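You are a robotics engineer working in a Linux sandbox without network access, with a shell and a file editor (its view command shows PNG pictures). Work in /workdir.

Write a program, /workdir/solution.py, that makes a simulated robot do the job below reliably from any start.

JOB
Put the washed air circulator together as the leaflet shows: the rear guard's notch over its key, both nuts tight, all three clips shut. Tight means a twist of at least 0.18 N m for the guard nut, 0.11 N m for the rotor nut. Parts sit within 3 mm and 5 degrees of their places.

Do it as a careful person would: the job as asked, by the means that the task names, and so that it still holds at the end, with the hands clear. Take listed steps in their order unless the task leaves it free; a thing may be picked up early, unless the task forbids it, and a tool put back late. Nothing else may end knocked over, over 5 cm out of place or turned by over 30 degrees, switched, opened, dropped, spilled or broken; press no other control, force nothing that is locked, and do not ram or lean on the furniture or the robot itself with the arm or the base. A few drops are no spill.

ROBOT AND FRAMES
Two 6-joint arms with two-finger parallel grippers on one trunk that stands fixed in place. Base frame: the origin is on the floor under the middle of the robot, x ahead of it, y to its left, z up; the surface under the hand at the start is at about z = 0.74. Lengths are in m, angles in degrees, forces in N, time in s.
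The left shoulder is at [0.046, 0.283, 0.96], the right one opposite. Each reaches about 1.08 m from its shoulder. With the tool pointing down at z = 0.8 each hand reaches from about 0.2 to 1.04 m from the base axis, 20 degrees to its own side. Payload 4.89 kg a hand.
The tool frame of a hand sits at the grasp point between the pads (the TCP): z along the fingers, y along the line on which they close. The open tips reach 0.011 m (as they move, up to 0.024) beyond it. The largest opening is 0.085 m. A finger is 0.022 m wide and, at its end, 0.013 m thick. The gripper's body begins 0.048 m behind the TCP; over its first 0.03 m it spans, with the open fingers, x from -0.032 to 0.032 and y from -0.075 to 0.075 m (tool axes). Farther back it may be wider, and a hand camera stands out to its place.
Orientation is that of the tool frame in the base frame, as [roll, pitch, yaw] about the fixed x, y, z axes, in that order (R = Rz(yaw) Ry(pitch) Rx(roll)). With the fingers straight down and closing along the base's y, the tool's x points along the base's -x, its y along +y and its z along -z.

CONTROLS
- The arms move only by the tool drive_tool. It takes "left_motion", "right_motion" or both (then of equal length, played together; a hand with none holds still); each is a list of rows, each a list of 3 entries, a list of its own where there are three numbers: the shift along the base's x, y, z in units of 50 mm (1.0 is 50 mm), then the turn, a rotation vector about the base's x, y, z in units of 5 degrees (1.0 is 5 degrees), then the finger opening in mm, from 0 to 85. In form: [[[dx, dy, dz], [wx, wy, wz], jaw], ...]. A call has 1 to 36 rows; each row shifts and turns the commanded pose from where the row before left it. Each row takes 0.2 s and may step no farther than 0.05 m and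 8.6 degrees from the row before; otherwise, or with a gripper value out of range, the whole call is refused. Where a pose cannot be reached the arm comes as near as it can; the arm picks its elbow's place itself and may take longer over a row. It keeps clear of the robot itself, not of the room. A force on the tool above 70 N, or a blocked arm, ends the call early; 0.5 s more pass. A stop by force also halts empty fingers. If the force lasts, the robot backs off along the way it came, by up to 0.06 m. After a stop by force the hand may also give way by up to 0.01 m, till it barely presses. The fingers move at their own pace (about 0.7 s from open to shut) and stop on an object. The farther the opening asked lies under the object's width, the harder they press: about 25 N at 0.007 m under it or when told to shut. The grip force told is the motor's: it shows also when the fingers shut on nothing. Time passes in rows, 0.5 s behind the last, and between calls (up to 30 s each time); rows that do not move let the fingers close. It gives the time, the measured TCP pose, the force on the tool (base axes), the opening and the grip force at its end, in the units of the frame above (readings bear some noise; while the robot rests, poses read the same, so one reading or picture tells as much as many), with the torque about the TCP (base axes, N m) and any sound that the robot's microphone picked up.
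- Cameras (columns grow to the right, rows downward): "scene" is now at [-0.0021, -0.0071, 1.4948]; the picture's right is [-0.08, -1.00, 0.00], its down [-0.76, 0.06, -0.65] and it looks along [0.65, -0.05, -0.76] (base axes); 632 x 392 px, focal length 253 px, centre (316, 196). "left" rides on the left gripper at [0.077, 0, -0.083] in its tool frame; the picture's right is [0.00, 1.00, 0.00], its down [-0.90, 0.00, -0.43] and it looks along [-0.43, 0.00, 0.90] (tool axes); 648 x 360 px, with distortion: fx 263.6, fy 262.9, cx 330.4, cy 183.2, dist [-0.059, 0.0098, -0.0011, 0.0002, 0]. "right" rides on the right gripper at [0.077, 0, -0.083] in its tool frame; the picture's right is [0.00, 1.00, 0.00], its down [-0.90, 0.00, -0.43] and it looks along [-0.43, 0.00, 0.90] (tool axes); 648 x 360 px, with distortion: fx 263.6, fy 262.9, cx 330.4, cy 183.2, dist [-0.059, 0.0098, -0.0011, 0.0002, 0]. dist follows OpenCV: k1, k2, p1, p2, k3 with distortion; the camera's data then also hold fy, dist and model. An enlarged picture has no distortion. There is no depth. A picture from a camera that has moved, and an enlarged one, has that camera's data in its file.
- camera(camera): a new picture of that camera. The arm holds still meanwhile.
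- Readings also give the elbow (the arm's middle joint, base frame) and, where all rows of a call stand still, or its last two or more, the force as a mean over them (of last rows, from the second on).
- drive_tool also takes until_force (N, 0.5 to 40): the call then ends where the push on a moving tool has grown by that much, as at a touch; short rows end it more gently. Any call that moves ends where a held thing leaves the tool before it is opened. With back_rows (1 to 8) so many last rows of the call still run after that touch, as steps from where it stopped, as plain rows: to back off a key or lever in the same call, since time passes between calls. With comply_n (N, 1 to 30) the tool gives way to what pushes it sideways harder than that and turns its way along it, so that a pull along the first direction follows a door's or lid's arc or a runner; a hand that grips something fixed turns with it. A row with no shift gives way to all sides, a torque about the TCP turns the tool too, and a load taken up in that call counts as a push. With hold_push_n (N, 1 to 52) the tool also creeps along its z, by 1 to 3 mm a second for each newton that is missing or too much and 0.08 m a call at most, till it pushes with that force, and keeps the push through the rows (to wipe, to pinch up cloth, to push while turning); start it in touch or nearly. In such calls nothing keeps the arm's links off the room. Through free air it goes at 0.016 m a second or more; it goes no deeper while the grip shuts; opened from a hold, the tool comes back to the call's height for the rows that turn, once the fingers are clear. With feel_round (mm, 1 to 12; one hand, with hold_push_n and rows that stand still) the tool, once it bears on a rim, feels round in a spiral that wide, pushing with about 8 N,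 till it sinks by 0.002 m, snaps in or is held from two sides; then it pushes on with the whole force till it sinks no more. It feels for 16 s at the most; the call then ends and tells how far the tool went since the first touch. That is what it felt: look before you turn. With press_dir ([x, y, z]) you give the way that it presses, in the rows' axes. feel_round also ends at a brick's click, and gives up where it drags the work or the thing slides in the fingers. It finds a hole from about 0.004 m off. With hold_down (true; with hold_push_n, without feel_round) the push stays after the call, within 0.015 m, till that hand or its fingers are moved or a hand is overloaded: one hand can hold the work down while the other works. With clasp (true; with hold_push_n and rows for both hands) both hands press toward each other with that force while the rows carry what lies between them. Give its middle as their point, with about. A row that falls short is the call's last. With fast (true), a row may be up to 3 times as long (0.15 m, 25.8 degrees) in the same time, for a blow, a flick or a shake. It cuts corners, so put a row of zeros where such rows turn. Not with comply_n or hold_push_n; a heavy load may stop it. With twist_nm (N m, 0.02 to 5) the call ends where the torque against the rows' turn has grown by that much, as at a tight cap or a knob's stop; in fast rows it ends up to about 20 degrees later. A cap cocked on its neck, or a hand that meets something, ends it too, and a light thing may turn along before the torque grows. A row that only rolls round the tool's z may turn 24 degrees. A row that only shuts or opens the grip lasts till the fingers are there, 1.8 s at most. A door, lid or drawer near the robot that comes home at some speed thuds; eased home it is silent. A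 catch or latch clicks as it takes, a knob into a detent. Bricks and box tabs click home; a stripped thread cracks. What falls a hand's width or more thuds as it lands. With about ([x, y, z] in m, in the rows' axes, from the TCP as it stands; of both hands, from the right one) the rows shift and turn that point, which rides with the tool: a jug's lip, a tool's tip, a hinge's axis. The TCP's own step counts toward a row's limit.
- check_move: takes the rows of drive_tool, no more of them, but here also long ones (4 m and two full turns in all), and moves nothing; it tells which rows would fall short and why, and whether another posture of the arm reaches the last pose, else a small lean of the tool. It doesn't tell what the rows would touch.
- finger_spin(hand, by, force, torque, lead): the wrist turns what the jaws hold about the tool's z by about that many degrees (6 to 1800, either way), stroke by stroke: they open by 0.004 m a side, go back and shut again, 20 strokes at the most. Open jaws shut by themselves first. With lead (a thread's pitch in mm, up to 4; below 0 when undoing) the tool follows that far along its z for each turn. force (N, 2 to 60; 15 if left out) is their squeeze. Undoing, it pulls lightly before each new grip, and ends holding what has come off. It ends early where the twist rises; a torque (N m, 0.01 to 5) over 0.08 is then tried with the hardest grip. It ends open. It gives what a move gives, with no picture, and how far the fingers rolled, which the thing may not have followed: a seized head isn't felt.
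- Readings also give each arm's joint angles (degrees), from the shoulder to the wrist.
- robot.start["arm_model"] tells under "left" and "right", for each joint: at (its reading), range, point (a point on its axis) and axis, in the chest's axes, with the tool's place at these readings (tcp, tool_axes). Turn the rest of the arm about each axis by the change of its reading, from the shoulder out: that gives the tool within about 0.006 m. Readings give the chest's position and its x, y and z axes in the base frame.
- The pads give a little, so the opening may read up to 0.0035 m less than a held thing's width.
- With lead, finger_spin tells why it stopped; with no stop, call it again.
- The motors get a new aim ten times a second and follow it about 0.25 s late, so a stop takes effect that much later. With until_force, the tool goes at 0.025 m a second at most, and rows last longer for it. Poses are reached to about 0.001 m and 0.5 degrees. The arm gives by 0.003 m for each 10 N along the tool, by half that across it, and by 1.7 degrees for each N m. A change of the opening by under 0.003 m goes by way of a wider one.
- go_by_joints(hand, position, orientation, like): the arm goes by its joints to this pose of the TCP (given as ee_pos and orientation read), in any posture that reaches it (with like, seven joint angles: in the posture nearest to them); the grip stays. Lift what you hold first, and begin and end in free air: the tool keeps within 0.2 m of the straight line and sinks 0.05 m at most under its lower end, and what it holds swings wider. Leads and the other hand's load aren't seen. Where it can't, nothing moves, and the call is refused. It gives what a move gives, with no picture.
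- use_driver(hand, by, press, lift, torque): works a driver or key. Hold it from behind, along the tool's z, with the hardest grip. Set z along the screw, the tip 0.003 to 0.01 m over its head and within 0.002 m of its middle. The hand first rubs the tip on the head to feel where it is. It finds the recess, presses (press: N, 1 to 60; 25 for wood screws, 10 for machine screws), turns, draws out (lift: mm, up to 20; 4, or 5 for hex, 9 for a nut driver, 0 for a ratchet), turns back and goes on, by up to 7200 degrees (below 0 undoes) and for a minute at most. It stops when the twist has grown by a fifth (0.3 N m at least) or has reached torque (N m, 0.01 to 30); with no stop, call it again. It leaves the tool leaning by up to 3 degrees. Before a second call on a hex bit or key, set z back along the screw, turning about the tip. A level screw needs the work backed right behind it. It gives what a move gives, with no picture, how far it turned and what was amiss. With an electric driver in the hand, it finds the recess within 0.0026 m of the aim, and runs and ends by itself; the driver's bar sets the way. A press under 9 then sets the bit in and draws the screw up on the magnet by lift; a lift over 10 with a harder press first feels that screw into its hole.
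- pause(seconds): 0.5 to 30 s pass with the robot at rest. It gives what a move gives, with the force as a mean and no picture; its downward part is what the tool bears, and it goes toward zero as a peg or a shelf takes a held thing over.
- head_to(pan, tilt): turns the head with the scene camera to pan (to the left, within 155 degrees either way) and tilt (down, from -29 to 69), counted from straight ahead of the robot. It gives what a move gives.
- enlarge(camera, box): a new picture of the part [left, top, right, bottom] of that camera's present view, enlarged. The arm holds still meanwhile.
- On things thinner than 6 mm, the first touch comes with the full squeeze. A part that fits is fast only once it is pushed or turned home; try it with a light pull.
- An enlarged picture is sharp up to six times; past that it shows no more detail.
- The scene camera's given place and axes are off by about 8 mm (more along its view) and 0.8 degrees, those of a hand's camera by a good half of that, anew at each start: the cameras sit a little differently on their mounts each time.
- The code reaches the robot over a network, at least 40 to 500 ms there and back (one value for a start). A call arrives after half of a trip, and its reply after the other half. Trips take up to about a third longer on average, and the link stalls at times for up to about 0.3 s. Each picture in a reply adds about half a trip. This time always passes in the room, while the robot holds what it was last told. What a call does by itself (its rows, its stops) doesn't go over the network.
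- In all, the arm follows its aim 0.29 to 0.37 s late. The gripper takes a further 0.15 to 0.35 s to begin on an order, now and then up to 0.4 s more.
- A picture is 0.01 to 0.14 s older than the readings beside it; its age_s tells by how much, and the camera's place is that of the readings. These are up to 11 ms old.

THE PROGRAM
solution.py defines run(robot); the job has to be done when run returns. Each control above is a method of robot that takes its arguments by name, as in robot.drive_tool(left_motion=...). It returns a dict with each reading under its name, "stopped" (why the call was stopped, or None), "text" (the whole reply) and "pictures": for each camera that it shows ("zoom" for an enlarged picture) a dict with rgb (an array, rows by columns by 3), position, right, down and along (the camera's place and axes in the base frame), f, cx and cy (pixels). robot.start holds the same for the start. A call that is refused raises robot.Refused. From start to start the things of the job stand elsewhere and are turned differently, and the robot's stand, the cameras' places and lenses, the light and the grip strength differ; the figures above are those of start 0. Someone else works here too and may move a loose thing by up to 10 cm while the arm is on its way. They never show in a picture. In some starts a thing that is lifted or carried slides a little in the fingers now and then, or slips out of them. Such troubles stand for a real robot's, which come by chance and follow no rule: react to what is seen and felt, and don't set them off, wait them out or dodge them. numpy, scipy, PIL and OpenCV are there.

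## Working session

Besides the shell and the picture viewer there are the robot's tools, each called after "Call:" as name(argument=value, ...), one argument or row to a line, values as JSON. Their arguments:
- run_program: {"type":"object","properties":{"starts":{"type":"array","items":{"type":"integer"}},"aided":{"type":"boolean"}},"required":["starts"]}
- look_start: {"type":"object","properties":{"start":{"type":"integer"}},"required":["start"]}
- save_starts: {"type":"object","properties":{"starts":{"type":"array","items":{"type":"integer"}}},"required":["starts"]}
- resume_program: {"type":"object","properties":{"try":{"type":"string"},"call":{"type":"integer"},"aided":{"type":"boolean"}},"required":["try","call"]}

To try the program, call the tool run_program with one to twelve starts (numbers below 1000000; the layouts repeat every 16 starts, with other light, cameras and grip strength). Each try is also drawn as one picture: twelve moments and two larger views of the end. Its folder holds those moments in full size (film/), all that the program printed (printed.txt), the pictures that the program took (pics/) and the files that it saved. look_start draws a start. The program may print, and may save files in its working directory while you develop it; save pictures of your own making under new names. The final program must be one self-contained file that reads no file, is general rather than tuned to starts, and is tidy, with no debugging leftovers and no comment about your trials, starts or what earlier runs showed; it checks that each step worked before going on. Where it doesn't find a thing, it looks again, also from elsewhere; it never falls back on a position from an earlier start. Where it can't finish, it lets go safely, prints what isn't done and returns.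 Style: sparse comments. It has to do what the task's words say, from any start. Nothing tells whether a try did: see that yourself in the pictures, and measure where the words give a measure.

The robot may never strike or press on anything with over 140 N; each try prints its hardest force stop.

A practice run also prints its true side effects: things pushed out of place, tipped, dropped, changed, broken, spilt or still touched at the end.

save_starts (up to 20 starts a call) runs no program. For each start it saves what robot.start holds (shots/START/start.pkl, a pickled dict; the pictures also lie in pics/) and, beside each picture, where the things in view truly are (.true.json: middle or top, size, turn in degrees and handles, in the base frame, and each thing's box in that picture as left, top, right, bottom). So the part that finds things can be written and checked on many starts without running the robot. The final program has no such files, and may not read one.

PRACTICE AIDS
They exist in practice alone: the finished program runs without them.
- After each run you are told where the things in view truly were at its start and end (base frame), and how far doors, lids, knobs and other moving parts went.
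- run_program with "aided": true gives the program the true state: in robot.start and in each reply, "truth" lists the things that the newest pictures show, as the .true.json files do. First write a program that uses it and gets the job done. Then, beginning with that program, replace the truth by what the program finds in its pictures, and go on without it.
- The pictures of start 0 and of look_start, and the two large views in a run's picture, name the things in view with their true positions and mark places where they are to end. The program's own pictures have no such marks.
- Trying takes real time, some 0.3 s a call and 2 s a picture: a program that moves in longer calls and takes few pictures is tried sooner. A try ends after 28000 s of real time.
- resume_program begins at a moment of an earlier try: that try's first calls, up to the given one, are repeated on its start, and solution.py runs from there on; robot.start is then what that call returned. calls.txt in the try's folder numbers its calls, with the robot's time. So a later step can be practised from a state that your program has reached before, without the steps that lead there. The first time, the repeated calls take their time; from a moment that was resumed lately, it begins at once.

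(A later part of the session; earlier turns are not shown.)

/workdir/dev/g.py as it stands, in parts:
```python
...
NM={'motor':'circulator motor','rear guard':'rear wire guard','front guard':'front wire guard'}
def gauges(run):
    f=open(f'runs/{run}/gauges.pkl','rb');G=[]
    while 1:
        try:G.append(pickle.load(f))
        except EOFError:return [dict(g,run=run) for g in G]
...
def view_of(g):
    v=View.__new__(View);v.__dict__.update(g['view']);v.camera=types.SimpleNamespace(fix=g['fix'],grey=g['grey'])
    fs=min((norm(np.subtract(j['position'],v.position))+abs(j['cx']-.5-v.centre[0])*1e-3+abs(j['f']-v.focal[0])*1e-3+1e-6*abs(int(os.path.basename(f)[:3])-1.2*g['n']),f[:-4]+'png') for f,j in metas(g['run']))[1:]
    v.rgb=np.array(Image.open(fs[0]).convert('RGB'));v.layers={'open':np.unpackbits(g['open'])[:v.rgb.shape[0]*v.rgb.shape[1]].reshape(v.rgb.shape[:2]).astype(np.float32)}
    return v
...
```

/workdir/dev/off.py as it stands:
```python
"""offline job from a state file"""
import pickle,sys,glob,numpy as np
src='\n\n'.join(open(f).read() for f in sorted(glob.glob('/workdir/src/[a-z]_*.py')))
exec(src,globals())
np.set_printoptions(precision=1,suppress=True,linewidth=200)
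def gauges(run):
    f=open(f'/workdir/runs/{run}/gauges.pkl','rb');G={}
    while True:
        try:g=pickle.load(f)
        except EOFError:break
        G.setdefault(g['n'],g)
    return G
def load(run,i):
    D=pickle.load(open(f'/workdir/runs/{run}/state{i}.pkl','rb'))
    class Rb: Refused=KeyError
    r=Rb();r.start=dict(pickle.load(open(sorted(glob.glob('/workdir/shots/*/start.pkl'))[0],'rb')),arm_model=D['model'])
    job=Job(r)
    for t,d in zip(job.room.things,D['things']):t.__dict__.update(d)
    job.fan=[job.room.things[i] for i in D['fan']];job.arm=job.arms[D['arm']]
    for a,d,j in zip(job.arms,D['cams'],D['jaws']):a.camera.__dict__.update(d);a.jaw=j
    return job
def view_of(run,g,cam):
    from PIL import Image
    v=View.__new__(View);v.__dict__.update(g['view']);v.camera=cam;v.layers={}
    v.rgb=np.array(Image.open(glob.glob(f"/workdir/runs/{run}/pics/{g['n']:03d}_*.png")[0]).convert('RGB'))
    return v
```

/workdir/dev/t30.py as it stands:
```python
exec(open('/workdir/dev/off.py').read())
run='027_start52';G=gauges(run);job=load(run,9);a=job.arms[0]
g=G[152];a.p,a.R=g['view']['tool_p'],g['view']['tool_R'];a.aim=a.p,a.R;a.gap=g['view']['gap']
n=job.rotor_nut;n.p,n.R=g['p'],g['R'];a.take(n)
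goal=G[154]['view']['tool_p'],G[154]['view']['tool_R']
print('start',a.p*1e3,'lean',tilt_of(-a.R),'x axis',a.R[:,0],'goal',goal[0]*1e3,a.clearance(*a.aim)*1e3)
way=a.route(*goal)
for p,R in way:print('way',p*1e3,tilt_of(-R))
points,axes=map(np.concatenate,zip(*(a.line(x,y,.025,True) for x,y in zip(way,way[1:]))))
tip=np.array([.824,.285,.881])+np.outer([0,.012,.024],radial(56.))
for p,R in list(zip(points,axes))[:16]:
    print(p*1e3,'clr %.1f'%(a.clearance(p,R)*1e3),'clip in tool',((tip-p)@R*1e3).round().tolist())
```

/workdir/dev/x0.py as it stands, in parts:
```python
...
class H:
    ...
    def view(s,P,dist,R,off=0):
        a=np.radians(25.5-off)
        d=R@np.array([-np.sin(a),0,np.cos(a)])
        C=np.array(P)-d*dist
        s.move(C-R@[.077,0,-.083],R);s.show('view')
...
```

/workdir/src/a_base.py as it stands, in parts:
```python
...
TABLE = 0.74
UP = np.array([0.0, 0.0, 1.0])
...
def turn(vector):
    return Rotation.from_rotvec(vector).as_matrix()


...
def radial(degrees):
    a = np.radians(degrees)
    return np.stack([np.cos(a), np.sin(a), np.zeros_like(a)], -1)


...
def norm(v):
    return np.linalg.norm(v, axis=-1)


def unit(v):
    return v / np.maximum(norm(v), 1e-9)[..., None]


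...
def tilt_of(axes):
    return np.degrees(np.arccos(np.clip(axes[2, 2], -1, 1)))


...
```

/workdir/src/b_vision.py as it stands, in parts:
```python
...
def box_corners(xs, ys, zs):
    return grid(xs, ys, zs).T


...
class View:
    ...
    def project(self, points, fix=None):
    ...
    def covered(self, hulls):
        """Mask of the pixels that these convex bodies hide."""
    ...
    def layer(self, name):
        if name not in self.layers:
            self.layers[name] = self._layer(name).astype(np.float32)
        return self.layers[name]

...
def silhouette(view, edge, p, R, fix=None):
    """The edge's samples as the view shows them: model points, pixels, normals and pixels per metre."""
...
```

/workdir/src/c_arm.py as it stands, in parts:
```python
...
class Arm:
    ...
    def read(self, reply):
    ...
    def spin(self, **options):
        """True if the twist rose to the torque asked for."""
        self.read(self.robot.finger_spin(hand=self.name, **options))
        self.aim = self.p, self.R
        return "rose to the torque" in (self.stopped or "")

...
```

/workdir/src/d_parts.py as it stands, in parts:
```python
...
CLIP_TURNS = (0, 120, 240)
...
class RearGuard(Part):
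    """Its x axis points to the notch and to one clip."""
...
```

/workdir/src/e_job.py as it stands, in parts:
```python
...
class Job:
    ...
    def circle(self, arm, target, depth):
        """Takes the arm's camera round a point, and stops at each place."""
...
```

```bash
cd /workdir && cat dev/g.py | head -40; python3 dev/g.py 027_start50:148,152,159,163 027_start52:152,156
```

```text
exec(open('dev/off.py').read())
CLS={c.name:c for c in (Motor,RearGuard,GuardNut,Rotor,RotorNut,FrontGuard)}
NM={'motor':'circulator motor','rear guard':'rear wire guard','front guard':'front wire guard'}
def gauges(run):
    f=open(f'runs/{run}/gauges.pkl','rb');G=[]
    while 1:
        try:G.append(pickle.load(f))
        except EOFError:return [dict(g,run=run) for g in G]
import json,functools
@functools.cache
def metas(run):return [(f,json.load(open(f))) for f in sorted(glob.glob(f'runs/{run}/pics/*.json')) if 'true' not in f]
def view_of(g):
    v=View.__new__(View);v.__dict__.update(g['view']);v.camera=types.SimpleNamespace(fix=g['fix'],grey=g['grey'])
    fs=min((norm(np.subtract(j['position'],v.position))+abs(j['cx']-.5-v.centre[0])*1e-3+abs(j['f']-v.focal[0])*1e-3+1e-6*abs(int(os.path.basename(f)[:3])-1.2*g['n']),f[:-4]+'png') for f,j in metas(g['run']))[1:]
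    v.rgb=np.array(Image.open(fs[0]).convert('RGB'));v.layers={'open':np.unpackbits(g['open'])[:v.rgb.shape[0]*v.rgb.shape[1]].reshape(v.rgb.shape[:2]).astype(np.float32)}
    return v
def regauge(g):
    t=CLS[g['name']]();t.p,t.R=g['p0'],g['R0'];v=view_of(g);ok=t.gauge(v,*g['a'],**g['k']);return t,v,ok
def pic(g,t=None,v=None):
    v=v or view_of(g);im=draw(v,CLS[g['name']].edges,*((t.p,t.R) if t else (g['p'],g['R'])))
    im[v.layer('open')<.5]=im[v.layer('open')<.5]*.7+[0,0,70]
    cv2.putText(im,f"{g['run'][4:]} {g['n']} {g['ok']}",(3,14),0,.5,(255,255,0),1);return im
if __name__=='__main__' and len(sys.argv)>1:
    ims=[]
    for a in sys.argv[1:]:
        run,ns=a.split(':');G={g['n']:g for g in gauges(run)}
        ims+=[pic(G[int(n)]) for n in ns.split(',')]
    sheet(ims,2 if len(ims)<=6 else 3,s=1.4 if len(ims)<=4 else 1)Traceback (most recent call last):
  File "/workdir/dev/g.py", line 27, in <module>
    ims+=[pic(G[int(n)]) for n in ns.split(',')]
          ~~~^^^^^^^^^^^
  File "/workdir/dev/g.py", line 20, in pic
    v=v or view_of(g);im=draw(v,CLS[g['name']].edges,*((t.p,t.R) if t else (g['p'],g['R'])))
           ~~~~~~~^^^
  File "/workdir/dev/g.py", line 13, in view_of
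    v=View.__new__(View);v.__dict__.update(g['view']);v.camera=types.SimpleNamespace(fix=g['fix'],grey=g['grey'])
                                                               ^^^^^
NameError: name 'types' is not defined. Did you mean: 'type'? Or did you forget to import 'types'?
```

View /workdir/pics/m.png

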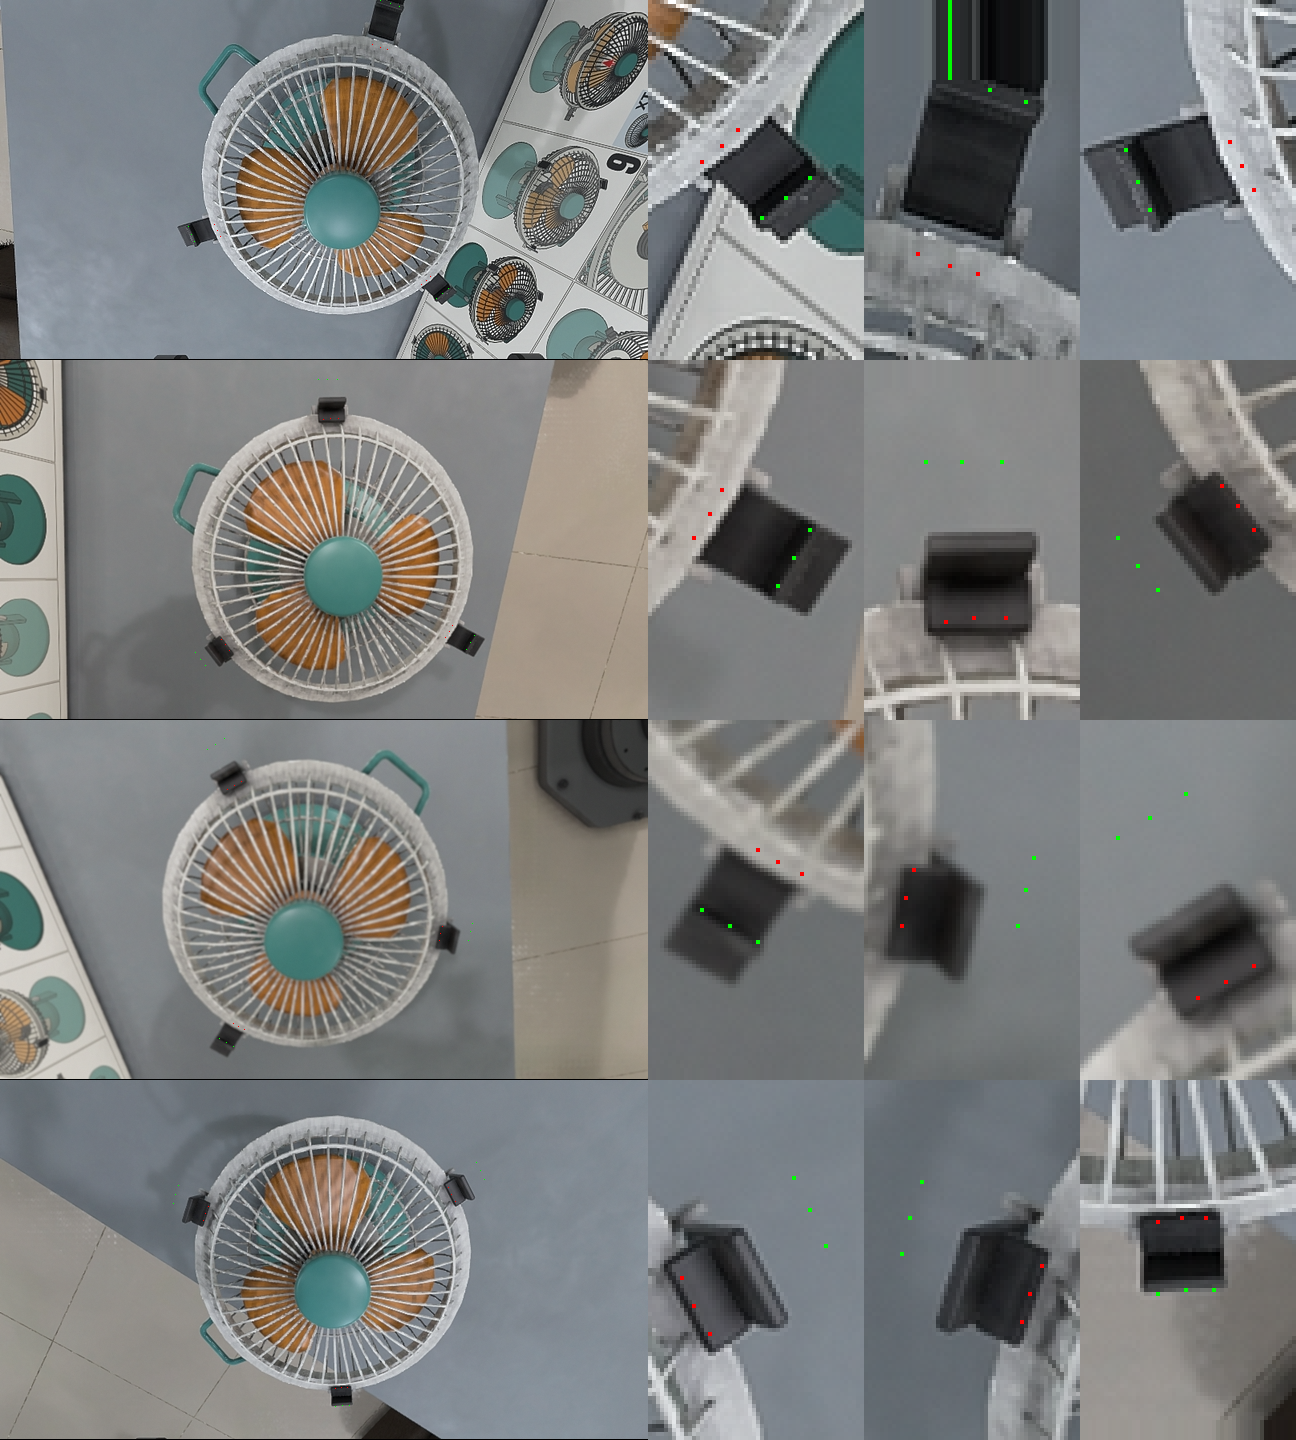

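```bash
cd /workdir && cat > dev/off.py <<'E'
"""offline helpers"""
import pickle,sys,glob,os,types,json,functools,time,numpy as np
from PIL import Image
src='\n\n'.join(open(f).read() for f in sorted(glob.glob('/workdir/src/[a-z]_*.py')))
exec(src,globals())
np.set_printoptions(precision=1,suppress=True,linewidth=200)
def load(run,i):
    D=pickle.load(open(f'/workdir/runs/{run}/state{i}.pkl','rb'))
    class Rb: Refused=KeyError
    r=Rb();r.start=dict(pickle.load(open(sorted(glob.glob('/workdir/shots/*/start.pkl'))[0],'rb')),arm_model=D['model'])
    job=Job(r)
    for t,d in zip(job.room.things,D['things']):t.__dict__.update(d)
    job.fan=[job.room.things[i] for i in D['fan']];job.arm=job.arms[D['arm']]
    for a,d,j in zip(job.arms,D['cams'],D['jaws']):a.camera.__dict__.update(d);a.jaw=j
    return job
def draw(v,edges,p,R):
    im=v.rgb.copy()
    for e in edges:
        for u in silhouette(v,e,p,R)[1]:
            if np.isfinite(u).all() and abs(u).max()<5000:cv2.circle(im,tuple(int(round(x)) for x in u),1,(255,0,255),-1)
    return im
def sheet(ims,cols,s=1,name='m'):
    w,h=int(420*s),int(280*s);rows=-(-len(ims)//cols);S=np.zeros((rows*h,cols*w,3),np.uint8)
    for i,im in enumerate(ims):
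        k=min(w/im.shape[1],h/im.shape[0]);im=cv2.resize(im,None,fx=k,fy=k,interpolation=cv2.INTER_AREA)[:h,:w]
        S[i//cols*h:i//cols*h+im.shape[0],i%cols*w:i%cols*w+im.shape[1]]=im
    Image.fromarray(S).save(f'/workdir/pics/{name}.png')
E
sed -i "s/^run='027_start52';G=gauges(run)/run='027_start52';G={g['n']:g for g in gauges(run)}/; s#^exec(open('/workdir/dev/off.py').read())#sys_argv=1;import sys;sys.argv=sys.argv[:1];exec(open('dev/g.py').read())#" dev/t30.py
python3 dev/g.py 027_start50:148,152,159,163 027_start52:152,156 && echo ok
```

```text
ok
```

View /workdir/pics/m.png

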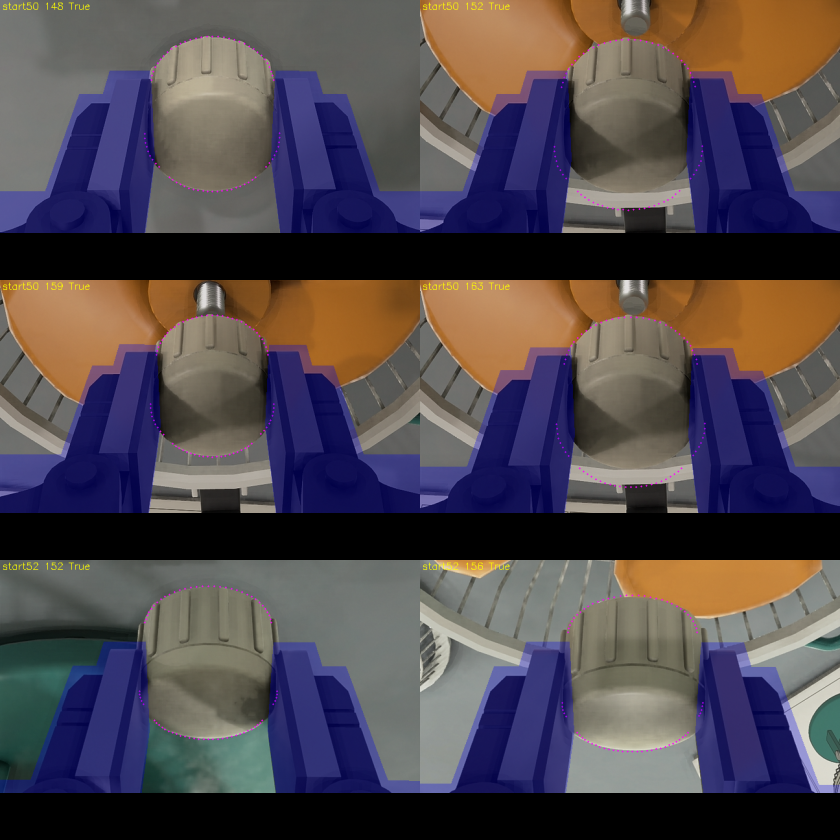

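```bash
cd /workdir && cat > dev/t31.py <<'E'
import sys;sys.argv=sys.argv[:1];exec(open('dev/g.py').read())
for run in sorted(os.listdir('runs')):
    if not os.path.exists(f'runs/{run}/gauges.pkl') or run<'019':continue
    prev=None
    for g in gauges(run):
        if not g['held']:
            if g['name']==(prev and prev[0]):prev=None
            continue
        d=g['T'].get(NM.get(g['name'],g['name']))
        if not d:continue
        v=g['view'];R=v['tool_R'];cl=unit(R[:,1]*[1,1,0]);F=np.c_[np.cross(cl,UP),cl,UP]
        own=R.T@(np.array(d['centre'])-v['tool_p'])*1e3
        if prev and prev[0]==g['name'] and (norm(own-prev[1])>2.5 or abs(d.get('tilt',0)-prev[2])>2):
            print(run,g['n'],g['name'],'tool',own-prev[1],'tilt',prev[2],d.get('tilt'),'lean %.0f'%tilt_of(-R),'gap %.1f'%(v['gap']*1e3))
        prev=g['name'],own,d.get('tilt',0)
E
python3 dev/t31.py
```

```text
019_start10 67 rear guard tool [-0.  -1.9 -1.9] tilt 0 2 lean 18 gap 7.0
019_start3 72 rear guard tool [ 1.2 -0.4 -2.4] tilt 0 1 lean 18 gap 7.4
019_start3 188 rotor nut tool [ 0.2 -0.3 -0.1] tilt 0 6 lean 1 gap 28.0
019_start5 60 rear guard tool [-0.5 -1.5  2.3] tilt 0 2 lean 18 gap 6.9
023_start38 136 rear guard tool [ 3.1  1.9 -0.7] tilt 0 4 lean 18 gap 5.5
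023_start38 139 rear guard tool [-0.6  0.4  1.2] tilt 4 1 lean 16 gap 5.5
023_start42 61 rear guard tool [ 0.9  0.1 -0.5] tilt 9 0 lean 27 gap 7.7
023_start42 105 guard nut tool [-0.8  0.3 -4.3] tilt 0 0 lean 0 gap 44.4
023_start42 154 rotor tool [-3.8  0.4  3.4] tilt 0 8 lean 20 gap 33.1
023_start46 120 rear guard tool [ 0.6 -0.5  3.2] tilt 0 3 lean 18 gap 6.7
023_start46 125 rear guard tool [ 0.4 -0.8  0.1] tilt 3 0 lean 19 gap 6.7
027_start48 61 rear guard tool [ 1.4  1.6 -2.1] tilt 1 1 lean 18 gap 7.0
027_start48 68 rear guard tool [ 0.6  1.5 -2.9] tilt 0 2 lean 16 gap 7.0
027_start50 285 front guard tool [-0.  -0.9  2.8] tilt 0 0 lean 5 gap 42.3
027_start52 64 rear guard tool [ 0.6 -3.9 -4.1] tilt 1 3 lean 18 gap 6.3
027_start52 67 rear guard tool [0.3 1.9 3.2] tilt 3 3 lean 14 gap 5.6
027_start52 71 rear guard tool [ 0.2 -0.2  0.2] tilt 3 0 lean 17 gap 5.6
027_start52 156 rotor nut tool [-2.  -0.  -1.8] tilt 0 6 lean 20 gap 27.4
```

```bash
cd /workdir && cat > dev/t32.py <<'E'
import sys;sys.argv=sys.argv[:1];exec(open('dev/g.py').read())
G={g['n']:g for g in gauges('027_start52')}
for n in (152,199,226):print([ (v['size'],v['centre'],v['pivot'],v['now']) for k,v in G[n]['T'].items() if k=='left guard clip'])
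ims=[]
def crop(g,name):
    d=g['T'][name];v=view_of(g);piv=np.array(d['pivot']);ax=np.array(d['axis'])
    rear=g['T']['circulator motor']['centre'];out=unit((piv-rear)*[1,1,0]);side=np.cross(UP,out)
    a=np.radians(d['now']);U=out*np.cos(a)+UP*np.sin(a);V=UP*np.cos(a)-out*np.sin(a)
    c=v.project(piv+.008*U);s=v.focal[0]/norm(piv-v.position)*.025
    M=np.array([[140/s,0,140-140/s*c[0]],[0,140/s,140-140/s*c[1]]])
    im=cv2.warpAffine(v.rgb,M,(280,280),flags=cv2.INTER_CUBIC);im=(255*(im/255.)**.6).astype(np.uint8)
    for y in(-.0075,.0075):
        for line,col in (([(0,0),(.017,0),(.0225,-.005)],(255,0,255)),([(.014,0),(.014,.0095)],(0,255,0))):
            P=np.array([v.project(piv+u*U+w*V+y*side) for u,w in line])@M[:,:2].T+M[:,2]
            cv2.polylines(im,[P.astype(np.int32)],False,col,1)
    return im
for n,k in ((134,'left'),(134,'right'),(134,'lower'),(154,'left'),(199,'left'),(199,'lower'),(226,'left'),(84,'right')):
    ims.append(crop(G[n],k+' guard clip'))
Image.fromarray(np.vstack([np.hstack(ims[:4]),np.hstack(ims[4:])])).save('pics/m.png')
E
python3 dev/t32.py
```

```text
Traceback (most recent call last):
  File "/workdir/dev/t32.py", line 3, in <module>
    for n in (152,199,226):print([ (v['size'],v['centre'],v['pivot'],v['now']) for k,v in G[n]['T'].items() if k=='left guard clip'])
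                                    ~^^^^^^^^
KeyError: 'size'
```

View /workdir/pics/m.png

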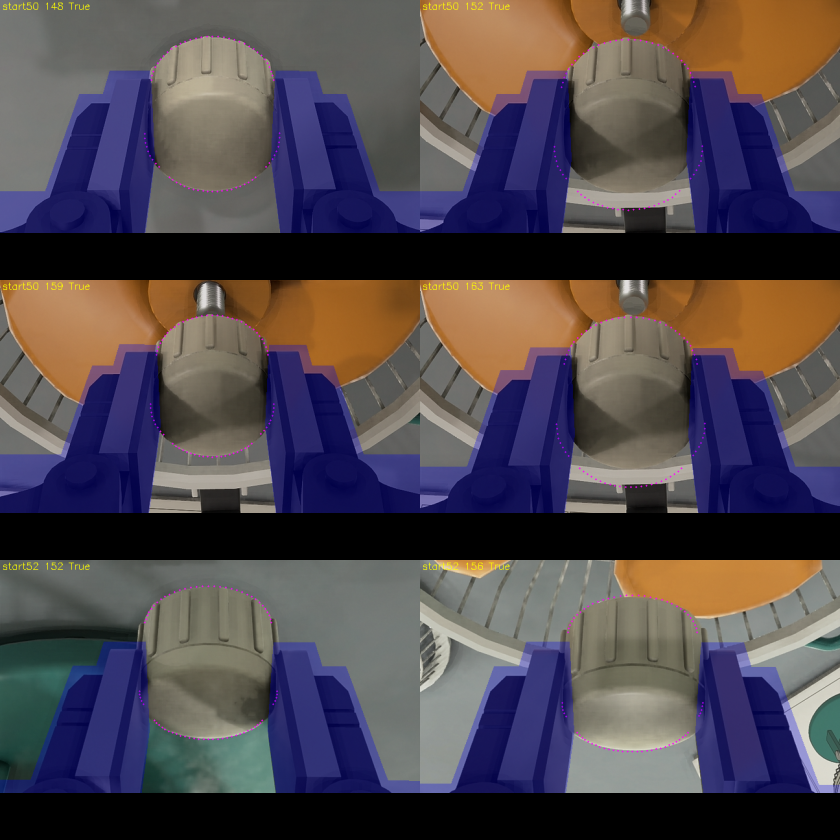

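```bash
cd /workdir && sed -i "s/^for n in (152,199,226):print.*/print(G[199]['T']['left guard clip'],G[199]['T']['lower guard clip'])/" dev/t32.py && python3 dev/t32.py && echo drawn
```

```text
{'name': 'left guard clip', 'centre': [0.823, 0.284, 0.892], 'moves': 'turns', 'axis': [0.83, -0.56, 0.0], 'pivot': [0.824, 0.285, 0.881], 'now': 90.0, 'shut_open': [90.0, 0.0]} {'name': 'lower guard clip', 'centre': [0.663, 0.213, 0.882], 'moves': 'turns', 'axis': [0.07, 1.0, 0.0], 'pivot': [0.675, 0.213, 0.881], 'now': -0.0, 'shut_open': [90.0, 0.0]}
drawn
```

View /workdir/pics/m.png

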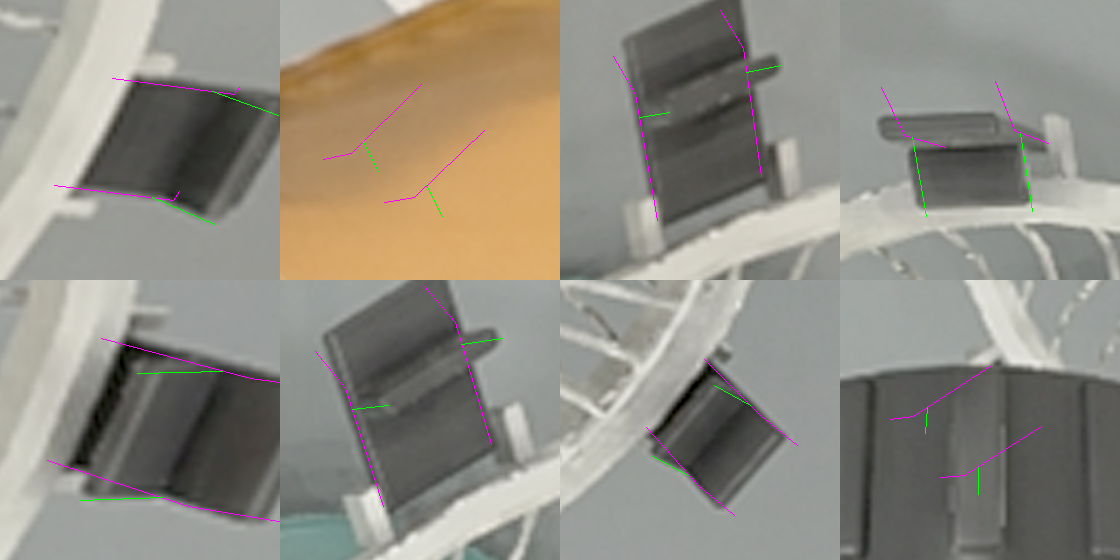

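```bash
cd /workdir && cat > dev/t33.py <<'E'
import sys;sys.argv=sys.argv[:1];exec(open('dev/g.py').read())
HINGE=np.array([.096,0,.036])
CLIP=[box_corners((-0.001,0.0235),(-.0075,.0075),(-.002,.001)),box_corners((.013,.0155),(-.0075,.0075),(0,.009))]
def swing(rear,view,angle):
    dark=(view.layer('dark')-.5)*view.layer('open');axes=rear.R@spin(angle)
    S=np.arange(0,91,10)
    ms=[view.covered([rear.p+(HINGE+c@turn([0,-np.radians(s),0]).T)@axes.T for c in CLIP]) for s in S]
    sc=np.array([(m*dark).sum() for m in ms]);u=np.max(ms,0)
    return S[sc.argmax()],(u*view.layer('open')).sum()/max(u.sum(),1),sc
from collections import Counter
C=Counter()
for run in sorted(os.listdir('runs')):
    if not os.path.exists(f'runs/{run}/gauges.pkl') or run[:3] not in('023','027'):continue
    for g in gauges(run):
        if g['held'] or not g['ok'] or g['name'] not in('rear guard','front guard') or g['p'][2]<.8:continue
        d=g['T'].get('rear wire guard')
        if not d:continue
        v=view_of(g);r=RearGuard();r.p=np.r_[g['p'][:2],TABLE+.105];r.R=spin(d['yaw']-90.)
        if g['name']=='rear guard':r.R=g['R']
        if norm(v.position-r.p)<.24:continue
        for a in CLIP_TURNS:
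            h=r.p+r.R@spin(a)@HINGE;uv=v.project(h+np.array([[0,0,0],[0,0,.025],.025*radial(r.yaw+a)]))
            if (uv<0).any() or (uv>v.rgb.shape[1::-1]).any():continue
            t=[x for k,x in g['T'].items() if 'clip' in k and norm(x['pivot']-h)<.02]
            if not t:continue
            s,vis,sc=swing(r,v,a)
            if vis<.95:continue
            C[g['name'],round(t[0]['now']),int(s)]+=1
            if abs(s-t[0]['now'])>25:print(run,g['n'],a,t[0]['now'],s,sc.round())
for k in sorted(C):print(k,C[k])
E
python3 dev/t33.py
```

```text
023_start38 223 120 -0.0 80 [128. 107.  89.  85.  82.  83.  84. 105. 131. 114.]
023_start38 284 0 -0.0 40 [556. 565. 569. 584. 591. 561. 487. 400. 249.  65.]
023_start38 284 120 -0.0 80 [124.  97.  86.  82.  81.  77.  82. 102. 124. 109.]
023_start38 334 0 -0.0 50 [244. 260. 259. 261. 264. 270. 250. 220. 175.  89.]
023_start42 264 0 -0.0 70 [132. 125. 121. 127. 124. 129. 138. 146. 116.  67.]
023_start42 282 0 -0.0 70 [137. 123. 120. 128. 129. 134. 138. 149. 119.  67.]
023_start46 144 240 -0.0 90 [188. 178. 155. 145. 137. 133. 142. 163. 199. 203.]
023_start47 370 0 -0.0 30 [178. 211. 217. 227. 223. 219. 215. 175. 118.  38.]
027_start48 97 240 -0.0 90 [124.  92.  69.  56.  44.  40.  50.  71. 104. 135.]
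027_start48 216 240 -0.0 80 [80. 63. 51. 51. 49. 47. 60. 77. 80. 49.]
027_start50 272 120 -0.0 80 [187. 182. 178. 177. 179. 177. 176. 181. 199. 170.]
027_start50 293 120 -0.0 80 [77. 75. 76. 81. 81. 82. 85. 85. 87. 72.]
027_start50 305 120 -0.0 70 [ 91. 106.  99. 105. 104. 103. 109. 118. 107.  59.]
027_start52 154 0 -0.0 40 [273. 290. 313. 326. 335. 331. 333. 326. 313. 264.]
027_start53 213 120 -0.0 70 [169. 145. 135. 139. 134. 139. 171. 186. 149.  71.]
('front guard', 0, 0) 59
('front guard', 0, 10) 15
('front guard', 0, 20) 4
('front guard', 0, 30) 1
('front guard', 0, 50) 1
('front guard', 0, 70) 4
('front guard', 0, 80) 2
('front guard', 14, 30) 1
('front guard', 68, 70) 1
('front guard', 90, 90) 41
('rear guard', 0, 0) 85
('rear guard', 0, 10) 39
('rear guard', 0, 20) 4
('rear guard', 0, 40) 2
('rear guard', 0, 80) 3
('rear guard', 0, 90) 2
('rear guard', 90, 90) 3
```

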